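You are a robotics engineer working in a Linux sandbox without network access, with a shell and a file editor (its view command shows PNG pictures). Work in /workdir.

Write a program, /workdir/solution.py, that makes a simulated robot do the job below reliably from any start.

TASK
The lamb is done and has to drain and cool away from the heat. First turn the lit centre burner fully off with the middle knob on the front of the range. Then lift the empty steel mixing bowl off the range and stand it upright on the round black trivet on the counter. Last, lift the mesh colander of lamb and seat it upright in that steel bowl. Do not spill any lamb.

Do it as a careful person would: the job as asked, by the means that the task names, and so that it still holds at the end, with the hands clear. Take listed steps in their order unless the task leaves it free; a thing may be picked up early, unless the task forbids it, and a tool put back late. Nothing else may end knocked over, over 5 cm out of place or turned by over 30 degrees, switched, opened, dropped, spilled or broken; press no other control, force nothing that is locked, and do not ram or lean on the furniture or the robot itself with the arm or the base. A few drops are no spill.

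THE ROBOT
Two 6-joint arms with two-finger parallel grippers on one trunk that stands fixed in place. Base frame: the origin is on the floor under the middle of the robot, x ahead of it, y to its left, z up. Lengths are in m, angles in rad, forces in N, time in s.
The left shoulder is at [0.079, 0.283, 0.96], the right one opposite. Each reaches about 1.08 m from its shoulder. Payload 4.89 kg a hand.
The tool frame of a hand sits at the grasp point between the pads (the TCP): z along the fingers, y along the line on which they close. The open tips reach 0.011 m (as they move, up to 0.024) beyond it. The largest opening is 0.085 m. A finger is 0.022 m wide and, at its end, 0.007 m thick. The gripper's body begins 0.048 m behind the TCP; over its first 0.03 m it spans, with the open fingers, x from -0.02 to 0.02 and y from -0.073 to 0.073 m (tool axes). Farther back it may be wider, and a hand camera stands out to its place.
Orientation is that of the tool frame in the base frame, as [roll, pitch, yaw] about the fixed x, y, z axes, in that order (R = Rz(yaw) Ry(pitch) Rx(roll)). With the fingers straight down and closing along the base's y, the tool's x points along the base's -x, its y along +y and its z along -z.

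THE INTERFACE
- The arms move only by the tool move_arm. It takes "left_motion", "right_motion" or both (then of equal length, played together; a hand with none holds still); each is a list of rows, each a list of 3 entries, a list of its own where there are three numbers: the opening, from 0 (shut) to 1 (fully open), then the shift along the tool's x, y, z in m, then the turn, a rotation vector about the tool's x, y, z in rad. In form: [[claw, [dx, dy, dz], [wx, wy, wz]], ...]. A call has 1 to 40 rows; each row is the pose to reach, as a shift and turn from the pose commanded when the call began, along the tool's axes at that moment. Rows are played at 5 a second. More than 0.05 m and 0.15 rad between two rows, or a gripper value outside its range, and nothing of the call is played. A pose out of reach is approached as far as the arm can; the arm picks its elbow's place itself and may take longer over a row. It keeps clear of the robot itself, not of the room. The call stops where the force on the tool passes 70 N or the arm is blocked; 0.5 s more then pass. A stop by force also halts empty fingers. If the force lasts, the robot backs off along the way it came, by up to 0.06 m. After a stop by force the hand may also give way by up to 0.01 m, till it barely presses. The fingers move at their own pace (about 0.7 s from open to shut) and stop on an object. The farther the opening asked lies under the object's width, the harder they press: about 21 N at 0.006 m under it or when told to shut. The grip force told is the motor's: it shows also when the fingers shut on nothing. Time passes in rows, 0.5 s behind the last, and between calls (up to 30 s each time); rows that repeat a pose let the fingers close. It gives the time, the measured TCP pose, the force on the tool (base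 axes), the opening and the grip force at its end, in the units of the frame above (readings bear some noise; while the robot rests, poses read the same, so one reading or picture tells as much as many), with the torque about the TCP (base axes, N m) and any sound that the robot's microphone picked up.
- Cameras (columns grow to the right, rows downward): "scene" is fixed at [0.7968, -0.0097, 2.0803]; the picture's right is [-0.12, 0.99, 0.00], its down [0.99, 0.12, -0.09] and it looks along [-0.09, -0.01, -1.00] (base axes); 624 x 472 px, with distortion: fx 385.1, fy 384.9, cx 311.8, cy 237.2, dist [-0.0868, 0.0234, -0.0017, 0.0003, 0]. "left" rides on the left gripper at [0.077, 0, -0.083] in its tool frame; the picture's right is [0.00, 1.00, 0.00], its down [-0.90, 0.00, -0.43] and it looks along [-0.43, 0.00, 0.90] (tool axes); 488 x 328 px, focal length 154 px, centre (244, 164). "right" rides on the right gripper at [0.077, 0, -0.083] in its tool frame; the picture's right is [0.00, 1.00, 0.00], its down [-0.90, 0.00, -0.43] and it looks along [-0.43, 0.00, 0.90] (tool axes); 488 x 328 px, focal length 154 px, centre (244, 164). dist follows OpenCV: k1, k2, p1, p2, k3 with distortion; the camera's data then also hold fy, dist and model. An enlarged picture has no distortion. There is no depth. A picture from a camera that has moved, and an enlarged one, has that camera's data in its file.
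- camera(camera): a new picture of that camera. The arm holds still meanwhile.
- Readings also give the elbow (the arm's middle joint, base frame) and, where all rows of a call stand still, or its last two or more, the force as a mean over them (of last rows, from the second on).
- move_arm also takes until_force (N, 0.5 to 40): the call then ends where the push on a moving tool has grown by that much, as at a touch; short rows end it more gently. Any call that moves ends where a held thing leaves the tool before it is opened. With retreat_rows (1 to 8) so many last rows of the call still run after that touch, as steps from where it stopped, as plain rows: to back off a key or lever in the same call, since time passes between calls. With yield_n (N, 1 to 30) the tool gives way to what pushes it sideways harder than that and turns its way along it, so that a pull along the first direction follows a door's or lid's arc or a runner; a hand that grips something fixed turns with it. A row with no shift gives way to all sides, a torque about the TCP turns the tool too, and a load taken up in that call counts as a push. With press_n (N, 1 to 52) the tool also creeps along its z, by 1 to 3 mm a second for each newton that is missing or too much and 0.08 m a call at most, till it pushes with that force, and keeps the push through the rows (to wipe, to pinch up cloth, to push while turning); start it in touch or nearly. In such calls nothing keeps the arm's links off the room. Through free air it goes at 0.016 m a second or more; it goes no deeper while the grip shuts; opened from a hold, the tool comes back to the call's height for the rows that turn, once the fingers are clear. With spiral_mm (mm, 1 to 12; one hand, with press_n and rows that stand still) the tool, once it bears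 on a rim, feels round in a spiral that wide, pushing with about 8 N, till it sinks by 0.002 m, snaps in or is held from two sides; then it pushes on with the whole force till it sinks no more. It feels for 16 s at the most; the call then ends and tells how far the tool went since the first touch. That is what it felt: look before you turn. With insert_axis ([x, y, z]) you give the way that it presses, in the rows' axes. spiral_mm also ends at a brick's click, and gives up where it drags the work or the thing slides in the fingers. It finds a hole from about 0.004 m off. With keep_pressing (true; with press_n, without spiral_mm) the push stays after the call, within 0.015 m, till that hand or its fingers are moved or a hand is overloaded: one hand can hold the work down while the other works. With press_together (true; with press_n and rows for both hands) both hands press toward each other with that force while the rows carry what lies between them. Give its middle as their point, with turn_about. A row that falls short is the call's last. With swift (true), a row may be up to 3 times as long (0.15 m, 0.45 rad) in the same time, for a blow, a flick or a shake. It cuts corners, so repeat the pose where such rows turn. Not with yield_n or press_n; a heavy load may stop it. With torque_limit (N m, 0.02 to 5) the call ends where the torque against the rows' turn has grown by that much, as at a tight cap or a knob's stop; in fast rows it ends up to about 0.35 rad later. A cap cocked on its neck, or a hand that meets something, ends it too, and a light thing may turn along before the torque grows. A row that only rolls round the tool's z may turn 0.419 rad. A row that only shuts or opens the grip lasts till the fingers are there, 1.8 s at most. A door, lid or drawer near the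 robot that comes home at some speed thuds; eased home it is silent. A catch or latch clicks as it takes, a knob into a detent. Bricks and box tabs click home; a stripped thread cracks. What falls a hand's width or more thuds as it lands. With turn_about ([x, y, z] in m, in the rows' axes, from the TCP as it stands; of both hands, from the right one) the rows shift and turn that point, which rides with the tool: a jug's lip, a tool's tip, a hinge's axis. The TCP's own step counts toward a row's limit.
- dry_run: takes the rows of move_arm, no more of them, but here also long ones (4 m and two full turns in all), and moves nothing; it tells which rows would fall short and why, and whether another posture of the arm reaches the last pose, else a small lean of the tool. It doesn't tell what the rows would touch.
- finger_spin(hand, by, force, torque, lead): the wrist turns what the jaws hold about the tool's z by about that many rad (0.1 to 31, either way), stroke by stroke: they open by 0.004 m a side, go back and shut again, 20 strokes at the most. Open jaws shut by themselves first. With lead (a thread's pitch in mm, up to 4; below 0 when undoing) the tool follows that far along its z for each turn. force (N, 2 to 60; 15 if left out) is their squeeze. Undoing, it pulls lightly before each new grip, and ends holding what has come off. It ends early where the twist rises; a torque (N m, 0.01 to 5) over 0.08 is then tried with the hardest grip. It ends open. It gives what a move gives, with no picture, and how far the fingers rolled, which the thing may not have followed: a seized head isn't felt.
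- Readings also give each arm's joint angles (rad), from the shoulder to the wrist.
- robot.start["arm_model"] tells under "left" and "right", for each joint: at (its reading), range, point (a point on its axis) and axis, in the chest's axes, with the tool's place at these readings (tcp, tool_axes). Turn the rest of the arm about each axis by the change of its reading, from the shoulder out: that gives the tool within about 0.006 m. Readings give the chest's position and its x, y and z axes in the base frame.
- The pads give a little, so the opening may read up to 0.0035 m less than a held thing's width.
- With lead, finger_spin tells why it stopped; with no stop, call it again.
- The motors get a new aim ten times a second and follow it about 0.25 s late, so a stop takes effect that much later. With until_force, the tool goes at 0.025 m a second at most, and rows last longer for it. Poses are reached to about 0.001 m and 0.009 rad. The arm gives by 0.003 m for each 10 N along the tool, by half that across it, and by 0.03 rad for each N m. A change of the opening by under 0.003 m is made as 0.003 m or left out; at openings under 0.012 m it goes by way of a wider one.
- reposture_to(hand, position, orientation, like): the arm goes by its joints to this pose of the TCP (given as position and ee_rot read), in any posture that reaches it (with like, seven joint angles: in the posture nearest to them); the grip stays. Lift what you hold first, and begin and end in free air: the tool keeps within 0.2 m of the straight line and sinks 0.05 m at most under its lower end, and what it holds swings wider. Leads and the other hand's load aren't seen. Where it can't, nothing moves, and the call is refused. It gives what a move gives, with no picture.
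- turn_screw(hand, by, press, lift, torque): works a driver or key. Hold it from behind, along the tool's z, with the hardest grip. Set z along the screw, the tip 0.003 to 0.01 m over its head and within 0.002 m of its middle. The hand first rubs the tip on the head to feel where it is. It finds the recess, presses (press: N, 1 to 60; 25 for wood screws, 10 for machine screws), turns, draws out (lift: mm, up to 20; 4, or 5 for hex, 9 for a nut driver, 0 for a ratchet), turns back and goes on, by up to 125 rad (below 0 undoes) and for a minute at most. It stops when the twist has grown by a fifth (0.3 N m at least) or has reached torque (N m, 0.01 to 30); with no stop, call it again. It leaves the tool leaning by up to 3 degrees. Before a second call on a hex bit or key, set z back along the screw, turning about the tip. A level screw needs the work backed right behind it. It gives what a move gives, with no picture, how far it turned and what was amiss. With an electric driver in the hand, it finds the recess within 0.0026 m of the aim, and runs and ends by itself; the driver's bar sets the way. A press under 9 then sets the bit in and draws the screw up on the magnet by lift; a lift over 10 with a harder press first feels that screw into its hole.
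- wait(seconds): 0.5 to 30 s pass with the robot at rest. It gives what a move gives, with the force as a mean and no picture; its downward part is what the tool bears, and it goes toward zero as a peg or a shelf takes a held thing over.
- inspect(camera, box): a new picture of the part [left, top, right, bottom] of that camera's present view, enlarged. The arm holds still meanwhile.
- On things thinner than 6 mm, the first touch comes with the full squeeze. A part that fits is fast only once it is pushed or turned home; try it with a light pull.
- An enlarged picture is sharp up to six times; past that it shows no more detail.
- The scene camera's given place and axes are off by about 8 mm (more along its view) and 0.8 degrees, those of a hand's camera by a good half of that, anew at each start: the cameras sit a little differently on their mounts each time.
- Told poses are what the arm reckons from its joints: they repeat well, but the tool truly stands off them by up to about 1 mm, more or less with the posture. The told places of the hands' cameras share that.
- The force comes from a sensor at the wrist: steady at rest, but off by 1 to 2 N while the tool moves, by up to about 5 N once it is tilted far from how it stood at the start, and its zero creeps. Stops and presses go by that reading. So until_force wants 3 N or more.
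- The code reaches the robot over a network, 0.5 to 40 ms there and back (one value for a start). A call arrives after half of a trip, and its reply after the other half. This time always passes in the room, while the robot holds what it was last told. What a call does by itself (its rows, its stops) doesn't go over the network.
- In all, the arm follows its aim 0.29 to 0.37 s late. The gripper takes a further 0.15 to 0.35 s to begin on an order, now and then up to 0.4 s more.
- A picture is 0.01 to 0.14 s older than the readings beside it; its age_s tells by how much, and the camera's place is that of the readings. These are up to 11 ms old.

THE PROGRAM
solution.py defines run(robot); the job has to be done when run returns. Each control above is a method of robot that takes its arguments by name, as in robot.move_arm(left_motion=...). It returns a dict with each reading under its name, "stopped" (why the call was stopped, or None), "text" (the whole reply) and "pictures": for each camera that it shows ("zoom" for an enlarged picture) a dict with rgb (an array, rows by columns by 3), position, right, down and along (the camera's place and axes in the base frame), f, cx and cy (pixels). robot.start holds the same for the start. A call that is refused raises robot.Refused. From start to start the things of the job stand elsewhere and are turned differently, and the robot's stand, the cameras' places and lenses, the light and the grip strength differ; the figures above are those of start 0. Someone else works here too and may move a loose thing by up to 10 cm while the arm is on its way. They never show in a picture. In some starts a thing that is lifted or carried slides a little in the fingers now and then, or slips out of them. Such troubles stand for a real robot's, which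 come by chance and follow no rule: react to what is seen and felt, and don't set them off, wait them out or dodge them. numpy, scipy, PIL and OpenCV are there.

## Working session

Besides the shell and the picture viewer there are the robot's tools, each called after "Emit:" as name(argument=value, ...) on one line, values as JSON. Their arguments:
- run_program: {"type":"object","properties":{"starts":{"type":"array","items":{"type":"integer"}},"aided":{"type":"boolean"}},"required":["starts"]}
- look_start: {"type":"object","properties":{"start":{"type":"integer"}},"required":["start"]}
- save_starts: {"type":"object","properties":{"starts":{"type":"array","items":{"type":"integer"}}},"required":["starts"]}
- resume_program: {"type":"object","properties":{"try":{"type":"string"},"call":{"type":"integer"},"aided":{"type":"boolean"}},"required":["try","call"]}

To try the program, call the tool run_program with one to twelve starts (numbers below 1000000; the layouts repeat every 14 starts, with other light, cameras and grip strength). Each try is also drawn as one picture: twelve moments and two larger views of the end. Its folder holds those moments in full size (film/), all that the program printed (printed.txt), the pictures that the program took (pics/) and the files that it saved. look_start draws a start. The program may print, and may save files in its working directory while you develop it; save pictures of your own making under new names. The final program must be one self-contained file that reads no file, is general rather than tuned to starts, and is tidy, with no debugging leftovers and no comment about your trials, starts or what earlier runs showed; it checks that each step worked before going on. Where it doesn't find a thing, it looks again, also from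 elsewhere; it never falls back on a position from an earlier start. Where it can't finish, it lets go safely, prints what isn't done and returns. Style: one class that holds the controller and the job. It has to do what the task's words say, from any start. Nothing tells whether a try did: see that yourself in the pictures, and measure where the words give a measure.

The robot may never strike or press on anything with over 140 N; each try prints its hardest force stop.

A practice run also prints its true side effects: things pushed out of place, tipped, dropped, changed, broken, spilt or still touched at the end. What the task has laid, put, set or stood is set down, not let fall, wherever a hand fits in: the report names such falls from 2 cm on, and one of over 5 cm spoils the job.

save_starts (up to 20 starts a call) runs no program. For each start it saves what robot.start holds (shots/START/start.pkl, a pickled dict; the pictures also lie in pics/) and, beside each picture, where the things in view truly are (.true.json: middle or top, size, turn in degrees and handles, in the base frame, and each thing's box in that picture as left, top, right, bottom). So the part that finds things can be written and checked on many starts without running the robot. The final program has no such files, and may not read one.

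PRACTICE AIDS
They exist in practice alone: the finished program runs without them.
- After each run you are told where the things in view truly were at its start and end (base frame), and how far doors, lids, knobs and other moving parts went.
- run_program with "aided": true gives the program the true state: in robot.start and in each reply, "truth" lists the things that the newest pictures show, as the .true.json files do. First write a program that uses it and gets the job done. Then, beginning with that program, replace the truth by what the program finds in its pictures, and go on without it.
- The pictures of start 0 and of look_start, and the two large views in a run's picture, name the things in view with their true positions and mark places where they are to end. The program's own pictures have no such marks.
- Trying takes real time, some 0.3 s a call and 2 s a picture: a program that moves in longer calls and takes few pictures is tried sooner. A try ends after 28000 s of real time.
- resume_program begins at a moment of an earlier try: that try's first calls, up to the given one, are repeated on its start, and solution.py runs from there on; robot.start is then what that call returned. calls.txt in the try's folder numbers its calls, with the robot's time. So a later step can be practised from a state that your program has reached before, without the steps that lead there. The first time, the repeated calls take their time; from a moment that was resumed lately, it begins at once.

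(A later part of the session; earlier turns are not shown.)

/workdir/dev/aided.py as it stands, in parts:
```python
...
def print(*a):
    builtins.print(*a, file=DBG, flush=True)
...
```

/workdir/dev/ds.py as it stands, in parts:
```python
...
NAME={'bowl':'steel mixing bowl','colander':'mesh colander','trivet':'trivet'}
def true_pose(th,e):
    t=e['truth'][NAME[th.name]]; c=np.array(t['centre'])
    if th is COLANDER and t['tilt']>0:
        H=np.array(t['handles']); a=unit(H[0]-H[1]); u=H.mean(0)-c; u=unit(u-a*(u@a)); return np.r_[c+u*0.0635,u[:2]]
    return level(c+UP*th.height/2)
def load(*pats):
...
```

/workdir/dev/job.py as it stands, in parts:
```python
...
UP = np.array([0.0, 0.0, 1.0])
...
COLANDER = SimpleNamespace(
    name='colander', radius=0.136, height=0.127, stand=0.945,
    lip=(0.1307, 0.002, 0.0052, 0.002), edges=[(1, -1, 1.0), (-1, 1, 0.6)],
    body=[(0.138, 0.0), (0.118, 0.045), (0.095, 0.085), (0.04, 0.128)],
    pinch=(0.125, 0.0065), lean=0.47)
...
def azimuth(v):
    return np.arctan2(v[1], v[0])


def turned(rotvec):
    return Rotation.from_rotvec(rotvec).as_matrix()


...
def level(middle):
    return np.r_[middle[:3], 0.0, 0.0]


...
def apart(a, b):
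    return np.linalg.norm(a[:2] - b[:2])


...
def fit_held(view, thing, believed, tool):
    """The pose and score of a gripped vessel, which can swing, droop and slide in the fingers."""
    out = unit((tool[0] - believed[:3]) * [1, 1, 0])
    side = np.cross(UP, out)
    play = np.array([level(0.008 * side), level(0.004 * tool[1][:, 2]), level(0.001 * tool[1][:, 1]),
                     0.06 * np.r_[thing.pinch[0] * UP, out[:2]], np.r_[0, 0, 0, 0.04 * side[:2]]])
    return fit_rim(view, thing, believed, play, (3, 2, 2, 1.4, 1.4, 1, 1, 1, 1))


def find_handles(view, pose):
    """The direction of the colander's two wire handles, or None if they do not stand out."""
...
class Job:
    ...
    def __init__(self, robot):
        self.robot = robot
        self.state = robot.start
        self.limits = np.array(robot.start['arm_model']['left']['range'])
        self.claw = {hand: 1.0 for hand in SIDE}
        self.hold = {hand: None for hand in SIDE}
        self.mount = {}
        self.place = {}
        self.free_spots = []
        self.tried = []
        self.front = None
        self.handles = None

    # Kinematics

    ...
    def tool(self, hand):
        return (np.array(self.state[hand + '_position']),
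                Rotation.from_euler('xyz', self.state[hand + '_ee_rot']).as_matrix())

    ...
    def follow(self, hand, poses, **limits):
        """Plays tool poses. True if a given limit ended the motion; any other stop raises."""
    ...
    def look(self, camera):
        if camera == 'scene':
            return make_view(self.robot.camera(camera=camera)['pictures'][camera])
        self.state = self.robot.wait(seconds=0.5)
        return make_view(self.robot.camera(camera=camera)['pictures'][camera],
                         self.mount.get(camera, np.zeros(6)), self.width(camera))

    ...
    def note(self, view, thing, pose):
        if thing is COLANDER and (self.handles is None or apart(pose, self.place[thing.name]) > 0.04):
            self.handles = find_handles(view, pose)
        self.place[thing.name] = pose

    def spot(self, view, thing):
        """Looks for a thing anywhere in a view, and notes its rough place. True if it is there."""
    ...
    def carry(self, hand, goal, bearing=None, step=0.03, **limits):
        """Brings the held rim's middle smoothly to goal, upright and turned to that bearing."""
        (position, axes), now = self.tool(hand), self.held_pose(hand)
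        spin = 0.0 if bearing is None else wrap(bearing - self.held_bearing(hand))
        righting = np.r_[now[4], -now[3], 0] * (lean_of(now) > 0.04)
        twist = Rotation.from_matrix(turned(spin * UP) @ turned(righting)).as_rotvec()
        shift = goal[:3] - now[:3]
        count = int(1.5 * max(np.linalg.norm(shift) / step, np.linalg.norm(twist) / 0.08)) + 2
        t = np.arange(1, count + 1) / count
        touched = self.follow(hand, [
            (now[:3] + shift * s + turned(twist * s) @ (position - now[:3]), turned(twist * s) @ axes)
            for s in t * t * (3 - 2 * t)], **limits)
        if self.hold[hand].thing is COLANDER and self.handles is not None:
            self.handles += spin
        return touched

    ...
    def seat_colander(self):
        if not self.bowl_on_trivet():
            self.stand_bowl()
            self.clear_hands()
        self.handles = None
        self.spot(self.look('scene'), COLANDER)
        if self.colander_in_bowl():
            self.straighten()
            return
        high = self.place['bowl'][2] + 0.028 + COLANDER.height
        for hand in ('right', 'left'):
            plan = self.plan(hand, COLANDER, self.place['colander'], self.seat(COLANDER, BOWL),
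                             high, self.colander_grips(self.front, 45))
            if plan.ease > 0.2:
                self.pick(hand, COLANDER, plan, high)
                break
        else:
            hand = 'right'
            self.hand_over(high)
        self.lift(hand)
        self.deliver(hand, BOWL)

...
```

Emit:
run_program(starts=[30006,30007,30010], aided=true)

```text
start 30006: the program ran to its end; ended at 391 s after 271 calls; force stops 0; side effects: none; picture: runs/031_start30006/film.png
truly, at the start (base frame, m): centre burner knob middle [0.715, 0.2, 0.832], turned to 90.0 degrees (shut 0.0, open 165.0); steel mixing bowl middle [0.891, -0.021, 0.99], turned -90.0 degrees; trivet middle [0.711, -0.379, 0.929], turned -94.0 degrees; mesh colander middle [0.881, 0.429, 1.009], turned -90.0 degrees; bowl top [0.891, -0.021, 0.949], turned -90.0 degrees; wooden spatula middle [0.81, 0.144, 0.949], turned 84.0 degrees
truly, at the end (base frame, m): centre burner knob middle [0.715, 0.2, 0.832], turned to -0.0 degrees (shut 0.0, open 165.0); steel mixing bowl middle [0.718, -0.365, 0.983], turned -86.0 degrees; trivet middle [0.711, -0.379, 0.929], turned -94.0 degrees; mesh colander middle [0.709, -0.378, 1.006], turned -105.0 degrees; bowl top [0.718, -0.365, 0.942], turned -86.0 degrees
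truly, parts that move: centre burner knob turns from 0 (shut) to 165 (open) degrees: 90 at the start, -0 to 90 on the way, -0 at the end; back left burner knob turns from 0 (shut) to 165 (open) degrees: 0 at the start, 0 to 0 on the way, 0 at the end; front left burner knob turns from 0 (shut) to 165 (open) degrees: 0 at the start, 0 to 0 on the way, 0 at the end; oven light knob turns from 0 (shut) to 90 (open) degrees: 0 at the start, 0 to 0 on the way, 0 at the end; front right burner knob turns from 0 (shut) to 165 (open) degrees: 0 at the start, 0 to 0 on the way, 0 at the end; back right burner knob turns from 0 (shut) to 165 (open) degrees: 0 at the start, 0 to 0 on the way, 0 at the end; oven dial turns from 0 (shut) to 260 (open) degrees: 0 at the start, 0 to 0 on the way, 0 at the end; oven door turns from 0 (shut) to 88 (open) degrees: -0 at the start, -0 to -0 on the way, -0 at the end
DROP ('colander', 'low') [ 0.7153 -0.3781  1.0838  0.0007 -0.0226]
Setback: the colander does not stand well on the bowl
Setback: the colander does not stand as it did
Setback: the fingers met the colander too early
Done: the burner is off, and the colander sits in the bowl on the trivet.

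start 30007: the program ran to its end; ended at 254 s after 179 calls; force stops 0; side effects: none; picture: runs/031_start30007/film.png
truly, at the start (base frame, m): centre burner knob middle [0.715, 0.25, 0.832], turned to 90.0 degrees (shut 0.0, open 165.0); steel mixing bowl middle [0.891, 0.029, 0.99], turned -90.0 degrees; trivet middle [0.73, -0.298, 0.929], turned -180.0 degrees; mesh colander middle [0.881, 0.479, 1.009], turned -90.0 degrees; bowl top [0.891, 0.029, 0.949], turned -90.0 degrees
truly, at the end (base frame, m): centre burner knob middle [0.715, 0.25, 0.832], turned to -0.0 degrees (shut 0.0, open 165.0); steel mixing bowl middle [0.729, -0.295, 0.983], turned -90.0 degrees; trivet middle [0.73, -0.298, 0.929], turned -180.0 degrees; mesh colander middle [0.731, -0.295, 1.006], turned -94.0 degrees; bowl top [0.729, -0.295, 0.942], turned -90.0 degrees
truly, parts that move: centre burner knob turns from 0 (shut) to 165 (open) degrees: 90 at the start, -0 to 90 on the way, -0 at the end; back left burner knob turns from 0 (shut) to 165 (open) degrees: 0 at the start, 0 to 0 on the way, 0 at the end; front left burner knob turns from 0 (shut) to 165 (open) degrees: 0 at the start, 0 to 0 on the way, 0 at the end; oven light knob turns from 0 (shut) to 90 (open) degrees: 0 at the start, 0 to 0 on the way, 0 at the end; front right burner knob turns from 0 (shut) to 165 (open) degrees: 0 at the start, 0 to 0 on the way, 0 at the end; back right burner knob turns from 0 (shut) to 165 (open) degrees: 0 at the start, 0 to 0 on the way, 0 at the end; oven dial turns from 0 (shut) to 260 (open) degrees: 0 at the start, 0 to 0 on the way, 0 at the end; oven door turns from 0 (shut) to 88 (open) degrees: -0 at the start, -0 to -0 on the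 way, -0 at the end
Setback: FORCED redo colander
Done: the burner is off, and the colander sits in the bowl on the trivet.

start 30010: the program ran to its end; ended at 332 s after 231 calls; force stops 0; side effects: none; picture: runs/031_start30010/film.png
truly, at the start (base frame, m): centre burner knob middle [0.716, 0.15, 0.832], turned to 90.0 degrees (shut 0.0, open 165.0); steel mixing bowl middle [0.891, -0.072, 0.99], turned -90.0 degrees; trivet middle [0.752, -0.459, 0.929], turned -71.0 degrees; mesh colander middle [0.881, 0.379, 1.009], turned -90.0 degrees; bowl top [0.891, -0.072, 0.949], turned -90.0 degrees; oven dial middle [0.715, -0.175, 0.832], turned to 0.0 degrees (shut 0.0, open 260.0); back right burner knob middle [0.715, -0.09, 0.832], turned to 0.0 degrees (shut 0.0, open 165.0)
truly, at the end (base frame, m): centre burner knob middle [0.716, 0.15, 0.832], turned to -0.0 degrees (shut 0.0, open 165.0); steel mixing bowl middle [0.738, -0.468, 0.983], turned -91.0 degrees; trivet middle [0.752, -0.459, 0.929], turned -71.0 degrees; mesh colander middle [0.747, -0.464, 1.006], turned -109.0 degrees; bowl top [0.738, -0.468, 0.942], turned -91.0 degrees
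truly, parts that move: centre burner knob turns from 0 (shut) to 165 (open) degrees: 90 at the start, -0 to 90 on the way, -0 at the end; oven dial turns from 0 (shut) to 260 (open) degrees: 0 at the start, 0 to 0 on the way, 0 at the end; back right burner knob turns from 0 (shut) to 165 (open) degrees: 0 at the start, 0 to 0 on the way, 0 at the end; back left burner knob turns from 0 (shut) to 165 (open) degrees: 0 at the start, 0 to 0 on the way, 0 at the end; oven light knob turns from 0 (shut) to 90 (open) degrees: 0 at the start, 0 to 0 on the way, 0 at the end; front left burner knob turns from 0 (shut) to 165 (open) degrees: 0 at the start, 0 to 0 on the way, 0 at the end; front right burner knob turns from 0 (shut) to 165 (open) degrees: 0 at the start, 0 to 0 on the way, 0 at the end; oven door turns from 0 (shut) to 88 (open) degrees: -0 at the start, -0 to -0 on the way, -0 at the end
DROP ('colander', 'top') [ 0.7538 -0.4618  1.1822 -0.0289 -0.0198]
Setback: the right arm fell short
While clearing the right hand: the colander slipped out of the fingers
Done: the burner is off, and the colander sits in the bowl on the trivet.
```

```bash
cd /workdir; for s in 30006 30010; do echo == $s; grep -n -A90 "DROP" runs/031_start$s/dbg.txt | cut -c1-190 | head -90; done
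```

```text
== 30006
131:DROP
132-#198 t=272.4 pic 51 right seat_colander>deliver>deliver>lower>lower>watch>watch
133-     fit_held colander [ 0.7073 -0.3815  1.0877] lean 6.0 ERR [-18.4  -7.3  17.6] (tilt 1) score 0.49; believed score -0.07 shift [  5.   1. -23. 108.  19.]
134-     watch right F [-0.2, 0.4, -0.7] T [0.09, -0.15, 0.11] w 0.0139 g 22.8 -> [ 0.7073 -0.3815  1.0877] lean 6.0 ERR [-18.4  -7.3  17.6] (tilt 1)
135-#200 t=275.4 STOP seat_colander>deliver>deliver>lower>lower>move right stopped in row 6 (right hand): the force on the tool changed by as much as was asked; the commanded pose now lies o
136-     lower miss 0.0081 F [-0.2, 0.1, -0.2]
137-#207 t=284.1 pic 52 right seat_colander>deliver>deliver>stands_on>sight
138-     find_rim colander n=1 [ 0.7204 -0.372   1.0925] lean 0.2 ERR [-20.4  -3.   18. ] (tilt 9) score 0.55
139-     find_rim colander n=52 [ 0.7319 -0.3727  1.0756] lean 9.6 ERR [0.6 0.6 2. ] (tilt 9) score 0.81
140-     find_near colander [ 0.7319 -0.3727  1.0756] lean 9.6 ERR [0.6 0.6 2. ] (tilt 9) score 0.81
141-#209 t=289.9 pic 53 scene seat_colander
142-     find_rim colander n=1 [ 0.7404 -0.3679  1.0614] lean 0.0 ERR [ -0.6   1.1 -13.1] (tilt 9) score 0.49
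143-     find_handles None
144-#212 t=296.8 pic 54 right seat_colander>straighten>stands_on>sight
145-     find_rim colander n=1 [ 0.7216 -0.3659  1.0897] lean 0.0 ERR [-19.4   3.1  15.2] (tilt 9) score 0.51
146-     find_rim colander n=52 [ 0.7326 -0.3713  1.0745] lean 10.6 ERR [2.9 0.6 1. ] (tilt 9) score 0.76
147-     find_near colander [ 0.7326 -0.3713  1.0744] lean 10.6 ERR [2.9 0.7 1. ] (tilt 9) score 0.76
148-     find_handles None
149-#215 t=303.7 pic 55 right seat_colander>straighten>pick>sight
150-     find_rim colander n=1 [ 0.7302 -0.3732  1.0769] lean 10.6 ERR [ 0.5 -1.2  3.5] (tilt 9) score 0.55
151-     find_rim colander n=52 [ 0.7307 -0.3748  1.0712] lean 7.6 ERR [-2.3 -3.4 -2.8] (tilt 9) score 0.62
152-     find_near colander [ 0.7305 -0.3733  1.0766] lean 9.8 ERR [-0.1 -1.4  3. ] (tilt 9) score 0.58
153-     find_handles 71
154-#217 t=308.5 pic 56 scene seat_colander
155-     find_rim colander n=1 [ 0.7421 -0.3709  1.0537] lean 0.0 ERR [  1.1  -1.9 -20.8] (tilt 9) score 0.50
156-     find_handles None
157-#220 t=315.3 pic 57 right seat_colander>straighten>stands_on>sight
158-     find_rim colander n=1 [ 0.7194 -0.3654  1.0923] lean 0.0 ERR [-21.6   3.6  17.8] (tilt 9) score 0.50
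159-     find_rim colander n=52 [ 0.7323 -0.3717  1.075 ] lean 10.4 ERR [2.2 0.8 1.6] (tilt 9) score 0.75
160-     find_near colander [ 0.7321 -0.3718  1.0751] lean 10.4 ERR [2.1 0.7 1.6] (tilt 9) score 0.75
161-     find_handles None
162-#223 t=321.9 pic 58 right seat_colander>straighten>pick>sight
163-     find_rim colander n=1 [ 0.7303 -0.3728  1.0773] lean 10.4 ERR [ 0.2 -0.3  3.9] (tilt 9) score 0.55
164-     find_rim colander n=52 [ 0.729  -0.3771  1.0652] lean 7.8 ERR [-3.4 -8.5 -8.7] (tilt 9) score 0.60
165-     find_near colander [ 0.7325 -0.3746  1.055 ] lean 0.0 ERR [ -8.5  -5.6 -19.5] (tilt 9) score 0.50
166-     find_handles None
167-#226 t=325.9 pic 59 right seat_colander>straighten>pick>sight
168-     find_rim colander n=1 [ 0.7392 -0.3733  1.0534] lean 0.0 ERR [  9.2  -0.3 -18.1] (tilt 3) score 0.40
169-     find_rim colander n=52 [ 0.7187 -0.3916  1.0544] lean 9.2 ERR [ -8.4 -28.4 -16.3] (tilt 3) score 0.52
170-     find_near colander [ 0.7186 -0.3913  1.0552] lean 9.0 ERR [ -8.4 -27.8 -15.5] (tilt 3) score 0.54
171-     find_handles None
172-#229 t=329.9 pic 60 right seat_colander>straighten>pick>sight
173-     find_rim colander n=1 [ 0.7123 -0.3634  1.0606] lean 9.0 ERR [-15.6   1.1  -9.2] (tilt 2) score 0.49
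174-     find_rim colander n=52 None
175-     find_near colander [ 0.7126 -0.363   1.062 ] lean 9.6 ERR [-15.3   0.9  -7.6] (tilt 2) score 0.52
176-     find_handles None
177-#232 t=333.9 pic 61 right seat_colander>straighten>pick>sight
178-     find_rim colander n=1 [ 0.7162 -0.3826  1.0608] lean 9.6 ERR [-10.6 -38.7  -9.9] (tilt 3) score 0.46
179-     find_rim colander n=52 [ 0.7232 -0.3624  1.069 ] lean 5.3 ERR [ -4.2 -13.6  -2.2] (tilt 3) score 0.54
180-     find_near colander [ 0.7234 -0.3616  1.0693] lean 5.2 ERR [ -4.  -12.7  -1.9] (tilt 3) score 0.55
181-     find_handles None
182-#234 t=338.5 STOP seat_colander>straighten>pick>move right stopped in row 2 (right hand): the force on the tool changed by as much as was asked; the commanded pose now lies on the row's 
183-#239 t=345.5 pic 62 scene seat_colander
184-     find_rim colander n=1 [ 0.744  -0.3588  1.0577] lean 0.0 ERR [ 13.   -2.8 -11.8] (tilt 0) score 0.65
185-     find_handles 73
186-#242 t=352.1 pic 63 right seat_colander>straighten>stands_on>sight
187-     find_rim colander n=1 [ 0.7303 -0.3538  1.0727] lean 0.0 ERR [-0.7  2.2  3.2] (tilt 0) score 0.76
188-     find_near colander [ 0.7301 -0.3538  1.0728] lean 0.0 ERR [-0.9  2.2  3.3] (tilt 0) score 0.76
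189-#245 t=355.2 pic 64 right seat_colander>straighten>pick>sight
190-     find_rim colander n=1 [ 0.7323 -0.3548  1.0698] lean 0.0 ERR [1.3 1.2 0.3] (tilt 0) score 0.76
191-     find_near colander [ 0.7322 -0.355   1.0699] lean 0.0 ERR [1.2 1.  0.4] (tilt 0) score 0.76
192-#248 t=358.2 pic 65 right seat_colander>straighten>pick>sight
193-     find_rim colander n=1 [ 0.729  -0.3543  1.0729] lean 0.0 ERR [-2.   1.7  3.4] (tilt 0) score 0.66
194-     find_near colander [ 0.7291 -0.3532  1.0718] lean 0.0 ERR [-1.9  2.8  2.3] (tilt 0) score 0.64
195-#254 t=367.0 pic 66 right seat_colander>straighten>pick
196-     fit_held colander [ 0.7303 -0.3511  1.0724] lean 1.3 ERR [0.3 0.8 1.9] (tilt 1) score 0.79; believed score 0.36 shift [  1.   2.   1. -15.  17.]
197-     pick right colander ease 0.61 bearing -0 roll 1 end 0 w 0.0109 empty -0.5
198-#257 t=371.1 pic 67 right seat_colander>straighten>watch>watch
199-     fit_held colander [ 0.7148 -0.3812  1.0867] lean 1.5 ERR [-1.5 -3.2  4.2] (tilt 2) score 0.61; believed score 0.31 shift [-1. -4. -2. 38. -5.]
200-     watch right F [0.1, -0.3, -4.8] T [0.04, 0.38, -0.02] w 0.0105 g 21.0 -> [ 0.7148 -0.3812  1.0867] lean 1.5 ERR [-1.5 -3.2  4.2] (tilt 2)
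201-#261 t=374.4 pic 68 right seat_colander>straighten>lower>lower>watch>watch
202-     fit_held colander [ 0.7158 -0.3777  1.085 ] lean 1.9 ERR [-1.9 -3.9  4.6] (tilt 2) score 0.66; believed score 0.66 shift [-0.  0.  1.  5.  3.]
203-     watch right F [-0.2, -0.6, -4.5] T [0.07, 0.36, 0.02] w 0.0105 g 20.7 -> [ 0.7159 -0.3778  1.0845] lean 1.5 ERR [-1.4 -3.8  4. ] (tilt 2)
204-#263 t=377.2 STOP seat_colander>straighten>lower>lower>move right stopped in row 6 (right hand): the force on the tool changed by as much as was asked; the commanded pose now lies on the
205-     lower miss 0.0055 F [0.7, -0.7, -3.2]
206-#270 t=386.1 pic 69 right seat_colander>straighten>stands_on>sight
207-     find_rim colander n=1 [ 0.7084 -0.3739  1.0746] lean 1.5 ERR [-2.   3.1  5.1] (tilt 0) score 0.71
208-     find_near colander [ 0.7096 -0.3769  1.0699] lean 0.0 ERR [0.6 1.1 0.4] (tilt 0) score 0.74
209-END t=390.6 cpu 38.9
== 30010
131:DROP
132-#198 t=279.6 STOP clear_hands>put_back>lower>lower>carry right stopped in row 7 (right hand): the force on the tool changed by as much as was asked; the commanded pose now lies on the ro
133-#203 t=287.7 pic 51 scene seat_colander
134-     find_rim colander n=1 [ 0.727  -0.4676  1.0802] lean 0.0 ERR [ 3.   5.4 10.7] (tilt 0) score 0.60
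135-     find_handles None
136-#206 t=294.7 pic 52 right seat_colander>straighten>stands_on>sight
137-     find_rim colander n=1 [ 0.7238 -0.471   1.0704] lean 0.0 ERR [-0.2  2.   0.9] (tilt 0) score 0.73
138-     find_near colander [ 0.7239 -0.4711  1.0704] lean 0.0 ERR [-0.1  1.9  0.9] (tilt 0) score 0.73
139-     find_handles None
140-#209 t=298.0 pic 53 right seat_colander>straighten>pick>sight
141-     find_rim colander n=1 [ 0.724  -0.4717  1.0701] lean 0.0 ERR [0.  1.3 0.6] (tilt 0) score 0.73
142-     find_near colander [ 0.724  -0.4717  1.0702] lean 0.0 ERR [-0.   1.3  0.7] (tilt 0) score 0.73
143-     find_handles None
144-#212 t=301.1 pic 54 right seat_colander>straighten>pick>sight
145-     find_rim colander n=1 [ 0.7183 -0.4707  1.0734] lean 0.0 ERR [-5.7  2.3  3.9] (tilt 0) score 0.61
146-     find_rim colander n=52 [ 0.726  -0.4722  1.0688] lean 1.2 ERR [ 3.1  1.5 -0.7] (tilt 0) score 0.61
147-     find_near colander [ 0.7183 -0.4707  1.0734] lean 0.0 ERR [-5.7  2.3  3.9] (tilt 0) score 0.61
148-     find_handles None
149-#214 t=307.0 STOP seat_colander>straighten>pick>move right stopped in row 2 (right hand): the force on the tool changed by as much as was asked; the commanded pose now lies on the row's 
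150-#218 t=310.9 pic 55 right seat_colander>straighten>pick
151-     fit_held colander [ 0.7215 -0.4711  1.071 ] lean 1.0 ERR [0.4 1.6 1.5] (tilt 0) score 0.67; believed score 0.63 shift [  3.  -0.  -2. -15. -11.]
152-     pick right colander ease 0.63 bearing 0 roll 1 end 0 w 0.0149 empty 0.9
153-#221 t=315.4 pic 56 right seat_colander>straighten>watch>watch
154-     fit_held colander [ 0.7566 -0.4632  1.0733] lean 5.3 ERR [1.7 0.9 1.1] (tilt 6) score 0.61; believed score 0.08 shift [  2.  -1. -14.  97.   2.]
155-     watch right F [-0.2, -0.3, -2.0] T [-0.04, 0.27, -0.05] w 0.0124 g 38.4 -> [ 0.7566 -0.4632  1.0733] lean 5.3 ERR [1.7 0.9 1.1] (tilt 6)
156-#223 t=318.0 STOP seat_colander>straighten>lower>lower>carry right stopped in row 2 (right hand): the force on the tool changed by as much as was asked; the commanded pose now lies on th
157-     lower miss 0.0075 F [0.2, 0.9, -2.9]
158-#230 t=327.1 pic 57 right seat_colander>straighten>stands_on>sight
159-     find_rim colander n=1 [ 0.7446 -0.4621  1.0737] lean 0.4 ERR [-2.8  1.9  4.2] (tilt 0) score 0.71
160-     find_near colander [ 0.7454 -0.4612  1.0724] lean 0.0 ERR [-1.6  2.8  2.9] (tilt 0) score 0.71
161-     find_handles None
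162-END t=331.7 cpu 22.9
```

```bash
cd /workdir; cat dev/ds.py; cat dev/tnear.py | head -50; ls runs | cut -c1-3 | sort | uniq -c | tr '\n' ' '; nproc
```

```text
import pickle,glob,time,sys
exec(open('/workdir/dev/job.py').read())
np.set_printoptions(precision=1,suppress=True,linewidth=190)
NAME={'bowl':'steel mixing bowl','colander':'mesh colander','trivet':'trivet'}
def true_pose(th,e):
    t=e['truth'][NAME[th.name]]; c=np.array(t['centre'])
    if th is COLANDER and t['tilt']>0:
        H=np.array(t['handles']); a=unit(H[0]-H[1]); u=H.mean(0)-c; u=unit(u-a*(u@a)); return np.r_[c+u*0.0635,u[:2]]
    return level(c+UP*th.height/2)
def load(*pats):
    for f in sorted(sum([glob.glob('/workdir/runs/%s*/log.pkl'%p) for p in pats],[])):
        D=pickle.load(open(f,'rb'))
        for k,e in enumerate(D['log']):
            h=e['cam']; e['run']=f.split('/')[-2]; e['k']=k
            if h!='scene':
                e['tool']=np.array(e['state'][h+'_position']),Rotation.from_euler('xyz',e['state'][h+'_ee_rot']).as_matrix()
                e['view']=lambda e=e,h=h,D=D: make_view(e['pic'],D['mount'].get(h,np.zeros(6)),None if e['zoom'] else e['state'][h+'_grip_width'])
            yield e
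exec(open('/workdir/dev/ds.py').read())
import multiprocessing as mp,re
cv2.setNumThreads(1)
E=[e for e in load('017','018','029','030') if e['cam']!='scene' and not e['zoom'] and e['tag'].endswith('sight') and e['tag']!='stand_bowl>sight' and '029_start30003' not in e['run'] and '029_start30002' not in e['run']]
def one(k):
    e=E[k]; th=COLANDER if e['tag'].startswith('seat') else BOWL
    T=open('runs/%s/dbg.txt'%e['run']).read().split('\n')
    i=[k for k,l in enumerate(T) if l.startswith('#') and ' pic %d '%e['k'] in l][0]
    l=[l for l in T[i+1:i+5] if 'find_near' in l and 'None' not in l]
    if not l: return None
    sc=float(l[0].split()[-1]); t=e['truth'][NAME[th.name]]['tilt']
    if sc>0.72 and t<3: return None
    old=np.array(re.search(r'\[([^\]]*)\]',l[0]).group(1).split(),float)
    v=e['view'](); tp=true_pose(th,e); t0=time.process_time()
    p=find_near(v,th,level(tp[:3]+[0.008,-0.008,0.003]),'hand_over' in e['tag'] and e['cam']=='right')
    return e['run'],e['k'],th.name,t,np.array([sc*100,np.linalg.norm(old-tp[:3])*1000,rim_scores(v,th,p[None])[0]*100,np.linalg.norm((p-tp)[:3])*1000,np.degrees(lean_of(p)),time.process_time()-t0])
O=[o for o in mp.Pool(2).map(one,range(len(E))) if o]
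for o in O:
    if o[3]>=3 or o[4][3]>7 or o[4][4]>3: print(*o)
A=np.array([o[4] for o in O if o[3]<3]); print(len(A)); print(np.percentile(A,[50,90,100],axis=0))
      1 002       1 003       1 004       1 005       1 006       1 007       8 008      10 009       2 010       5 011       2 012       6 013       4 014       1 015       1 016       8 017       8 018       6 019       1 020       1 021       3 022       8 023       8 029       8 030       3 031 2
```

```bash
cd /workdir; cat > dev/thand.py <<'EOF'
exec(open('/workdir/dev/ds.py').read())
import collections
C=collections.Counter()
for e in load('017','018','019','029','030','031'):
    if e['cam']=='scene' or e['zoom'] or not e['tag'].endswith('sight') or not e['tag'].startswith('seat'): continue
    t=e['truth'].get(NAME['colander'])
    if not t or 'handles' not in t: continue
    H=np.array(t['handles']); a=azimuth(H[0]-H[1]); v=e['view'](); tp=true_pose(COLANDER,e)
    h=find_handles(v,tp+np.r_[np.random.randn(3)*0.002,0,0])
    if h is None: C['none']+=1
    else:
        d=np.degrees(np.arcsin(abs(np.sin(h-a))))
        C['ok' if d<8 else 'bad']+=1
        if d>=8: print(e['run'],e['k'],e['tag'],d)
print(C)
EOF
python dev/thand.py
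```

```text
Counter({'none': 198, 'ok': 79})
```

```bash
cd /workdir; python - <<'PY'
s=open('dev/job.py').read()
s=s.replace("""        if thing is COLANDER and (self.handles is None or apart(pose, self.place[thing.name]) > 0.04):
            self.handles = find_handles(view, pose)
""","""        if thing is COLANDER:
            handles = find_handles(view, pose)
            if handles is not None or apart(pose, self.place.get(thing.name, pose)) > 0.04:
                self.handles = handles
""")
s=s.replace("""        self.handles = None
        self.spot(self.look('scene'), COLANDER)
""","""        self.spot(self.look('scene'), COLANDER)
""")
s=s.replace("""    play = np.array([level(0.008 * side), level(0.004 * tool[1][:, 2]), level(0.001 * tool[1][:, 1]),
                     0.06 * np.r_[thing.pinch[0] * UP, out[:2]], np.r_[0, 0, 0, 0.04 * side[:2]]])
""","""    slides = [level(0.008 * side), level(0.004 * tool[1][:, 2]), level(0.001 * tool[1][:, 1])]
    swings = [0.06 * np.r_[thing.pinch[0] * UP, out[:2]], np.r_[0, 0, 0, 0.04 * side[:2]]]
    play = np.array(slides + swings)
""")
s=s.replace("""        touched = self.follow(hand, [
            (now[:3] + shift * s + turned(twist * s) @ (position - now[:3]), turned(twist * s) @ axes)
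            for s in t * t * (3 - 2 * t)], **limits)
""","""        arm = position - now[:3]
        poses = [(now[:3] + shift * s + turned(twist * s) @ arm, turned(twist * s) @ axes)
                 for s in t * t * (3 - 2 * t)]
        touched = self.follow(hand, poses, **limits)
""")
open('dev/job.py','w').write(s)
PY
awk 'length>100 {print FILENAME": "FNR": "$0}' dev/job.py; tail -c 200 dev/job.py | cat -A | tail -4; cat dev/h_move.py
```

```text
$
$
def run(robot):$
    Job(robot).run()$
# stale beliefs: as if things had been moved by 10 cm
_rng=np.random.default_rng(); _once=set()
def _shift(self,*names):
    d=level(0.1*heading(_rng.uniform(0,6.283)))
    for n in names: self.place[n]=self.place[n]+d
    print('SHIFT',names,d[:2]); _p('SHIFT',names,d[:2])
def _first(k):
    if k in _once: return False
    _once.add(k); return True
_pick=Job.pick
def pick(self,hand,thing,plan,high):
    if _first('pick'+thing.name): _shift(self,thing.name)
    return _pick(self,hand,thing,plan,high)
Job.pick=pick
_del=Job.deliver
def deliver(self,hand,base):
    if _first('del'+base.name):
        if base is TRIVET: _shift(self,'trivet')
        else: _shift(self,'bowl')
    return _del(self,hand,base)
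Job.deliver=deliver
```

```bash
cd /workdir; cp dev/job.py solution.py; python -c "import solution"; rm -rf __pycache__
```

```text
(no output)
```

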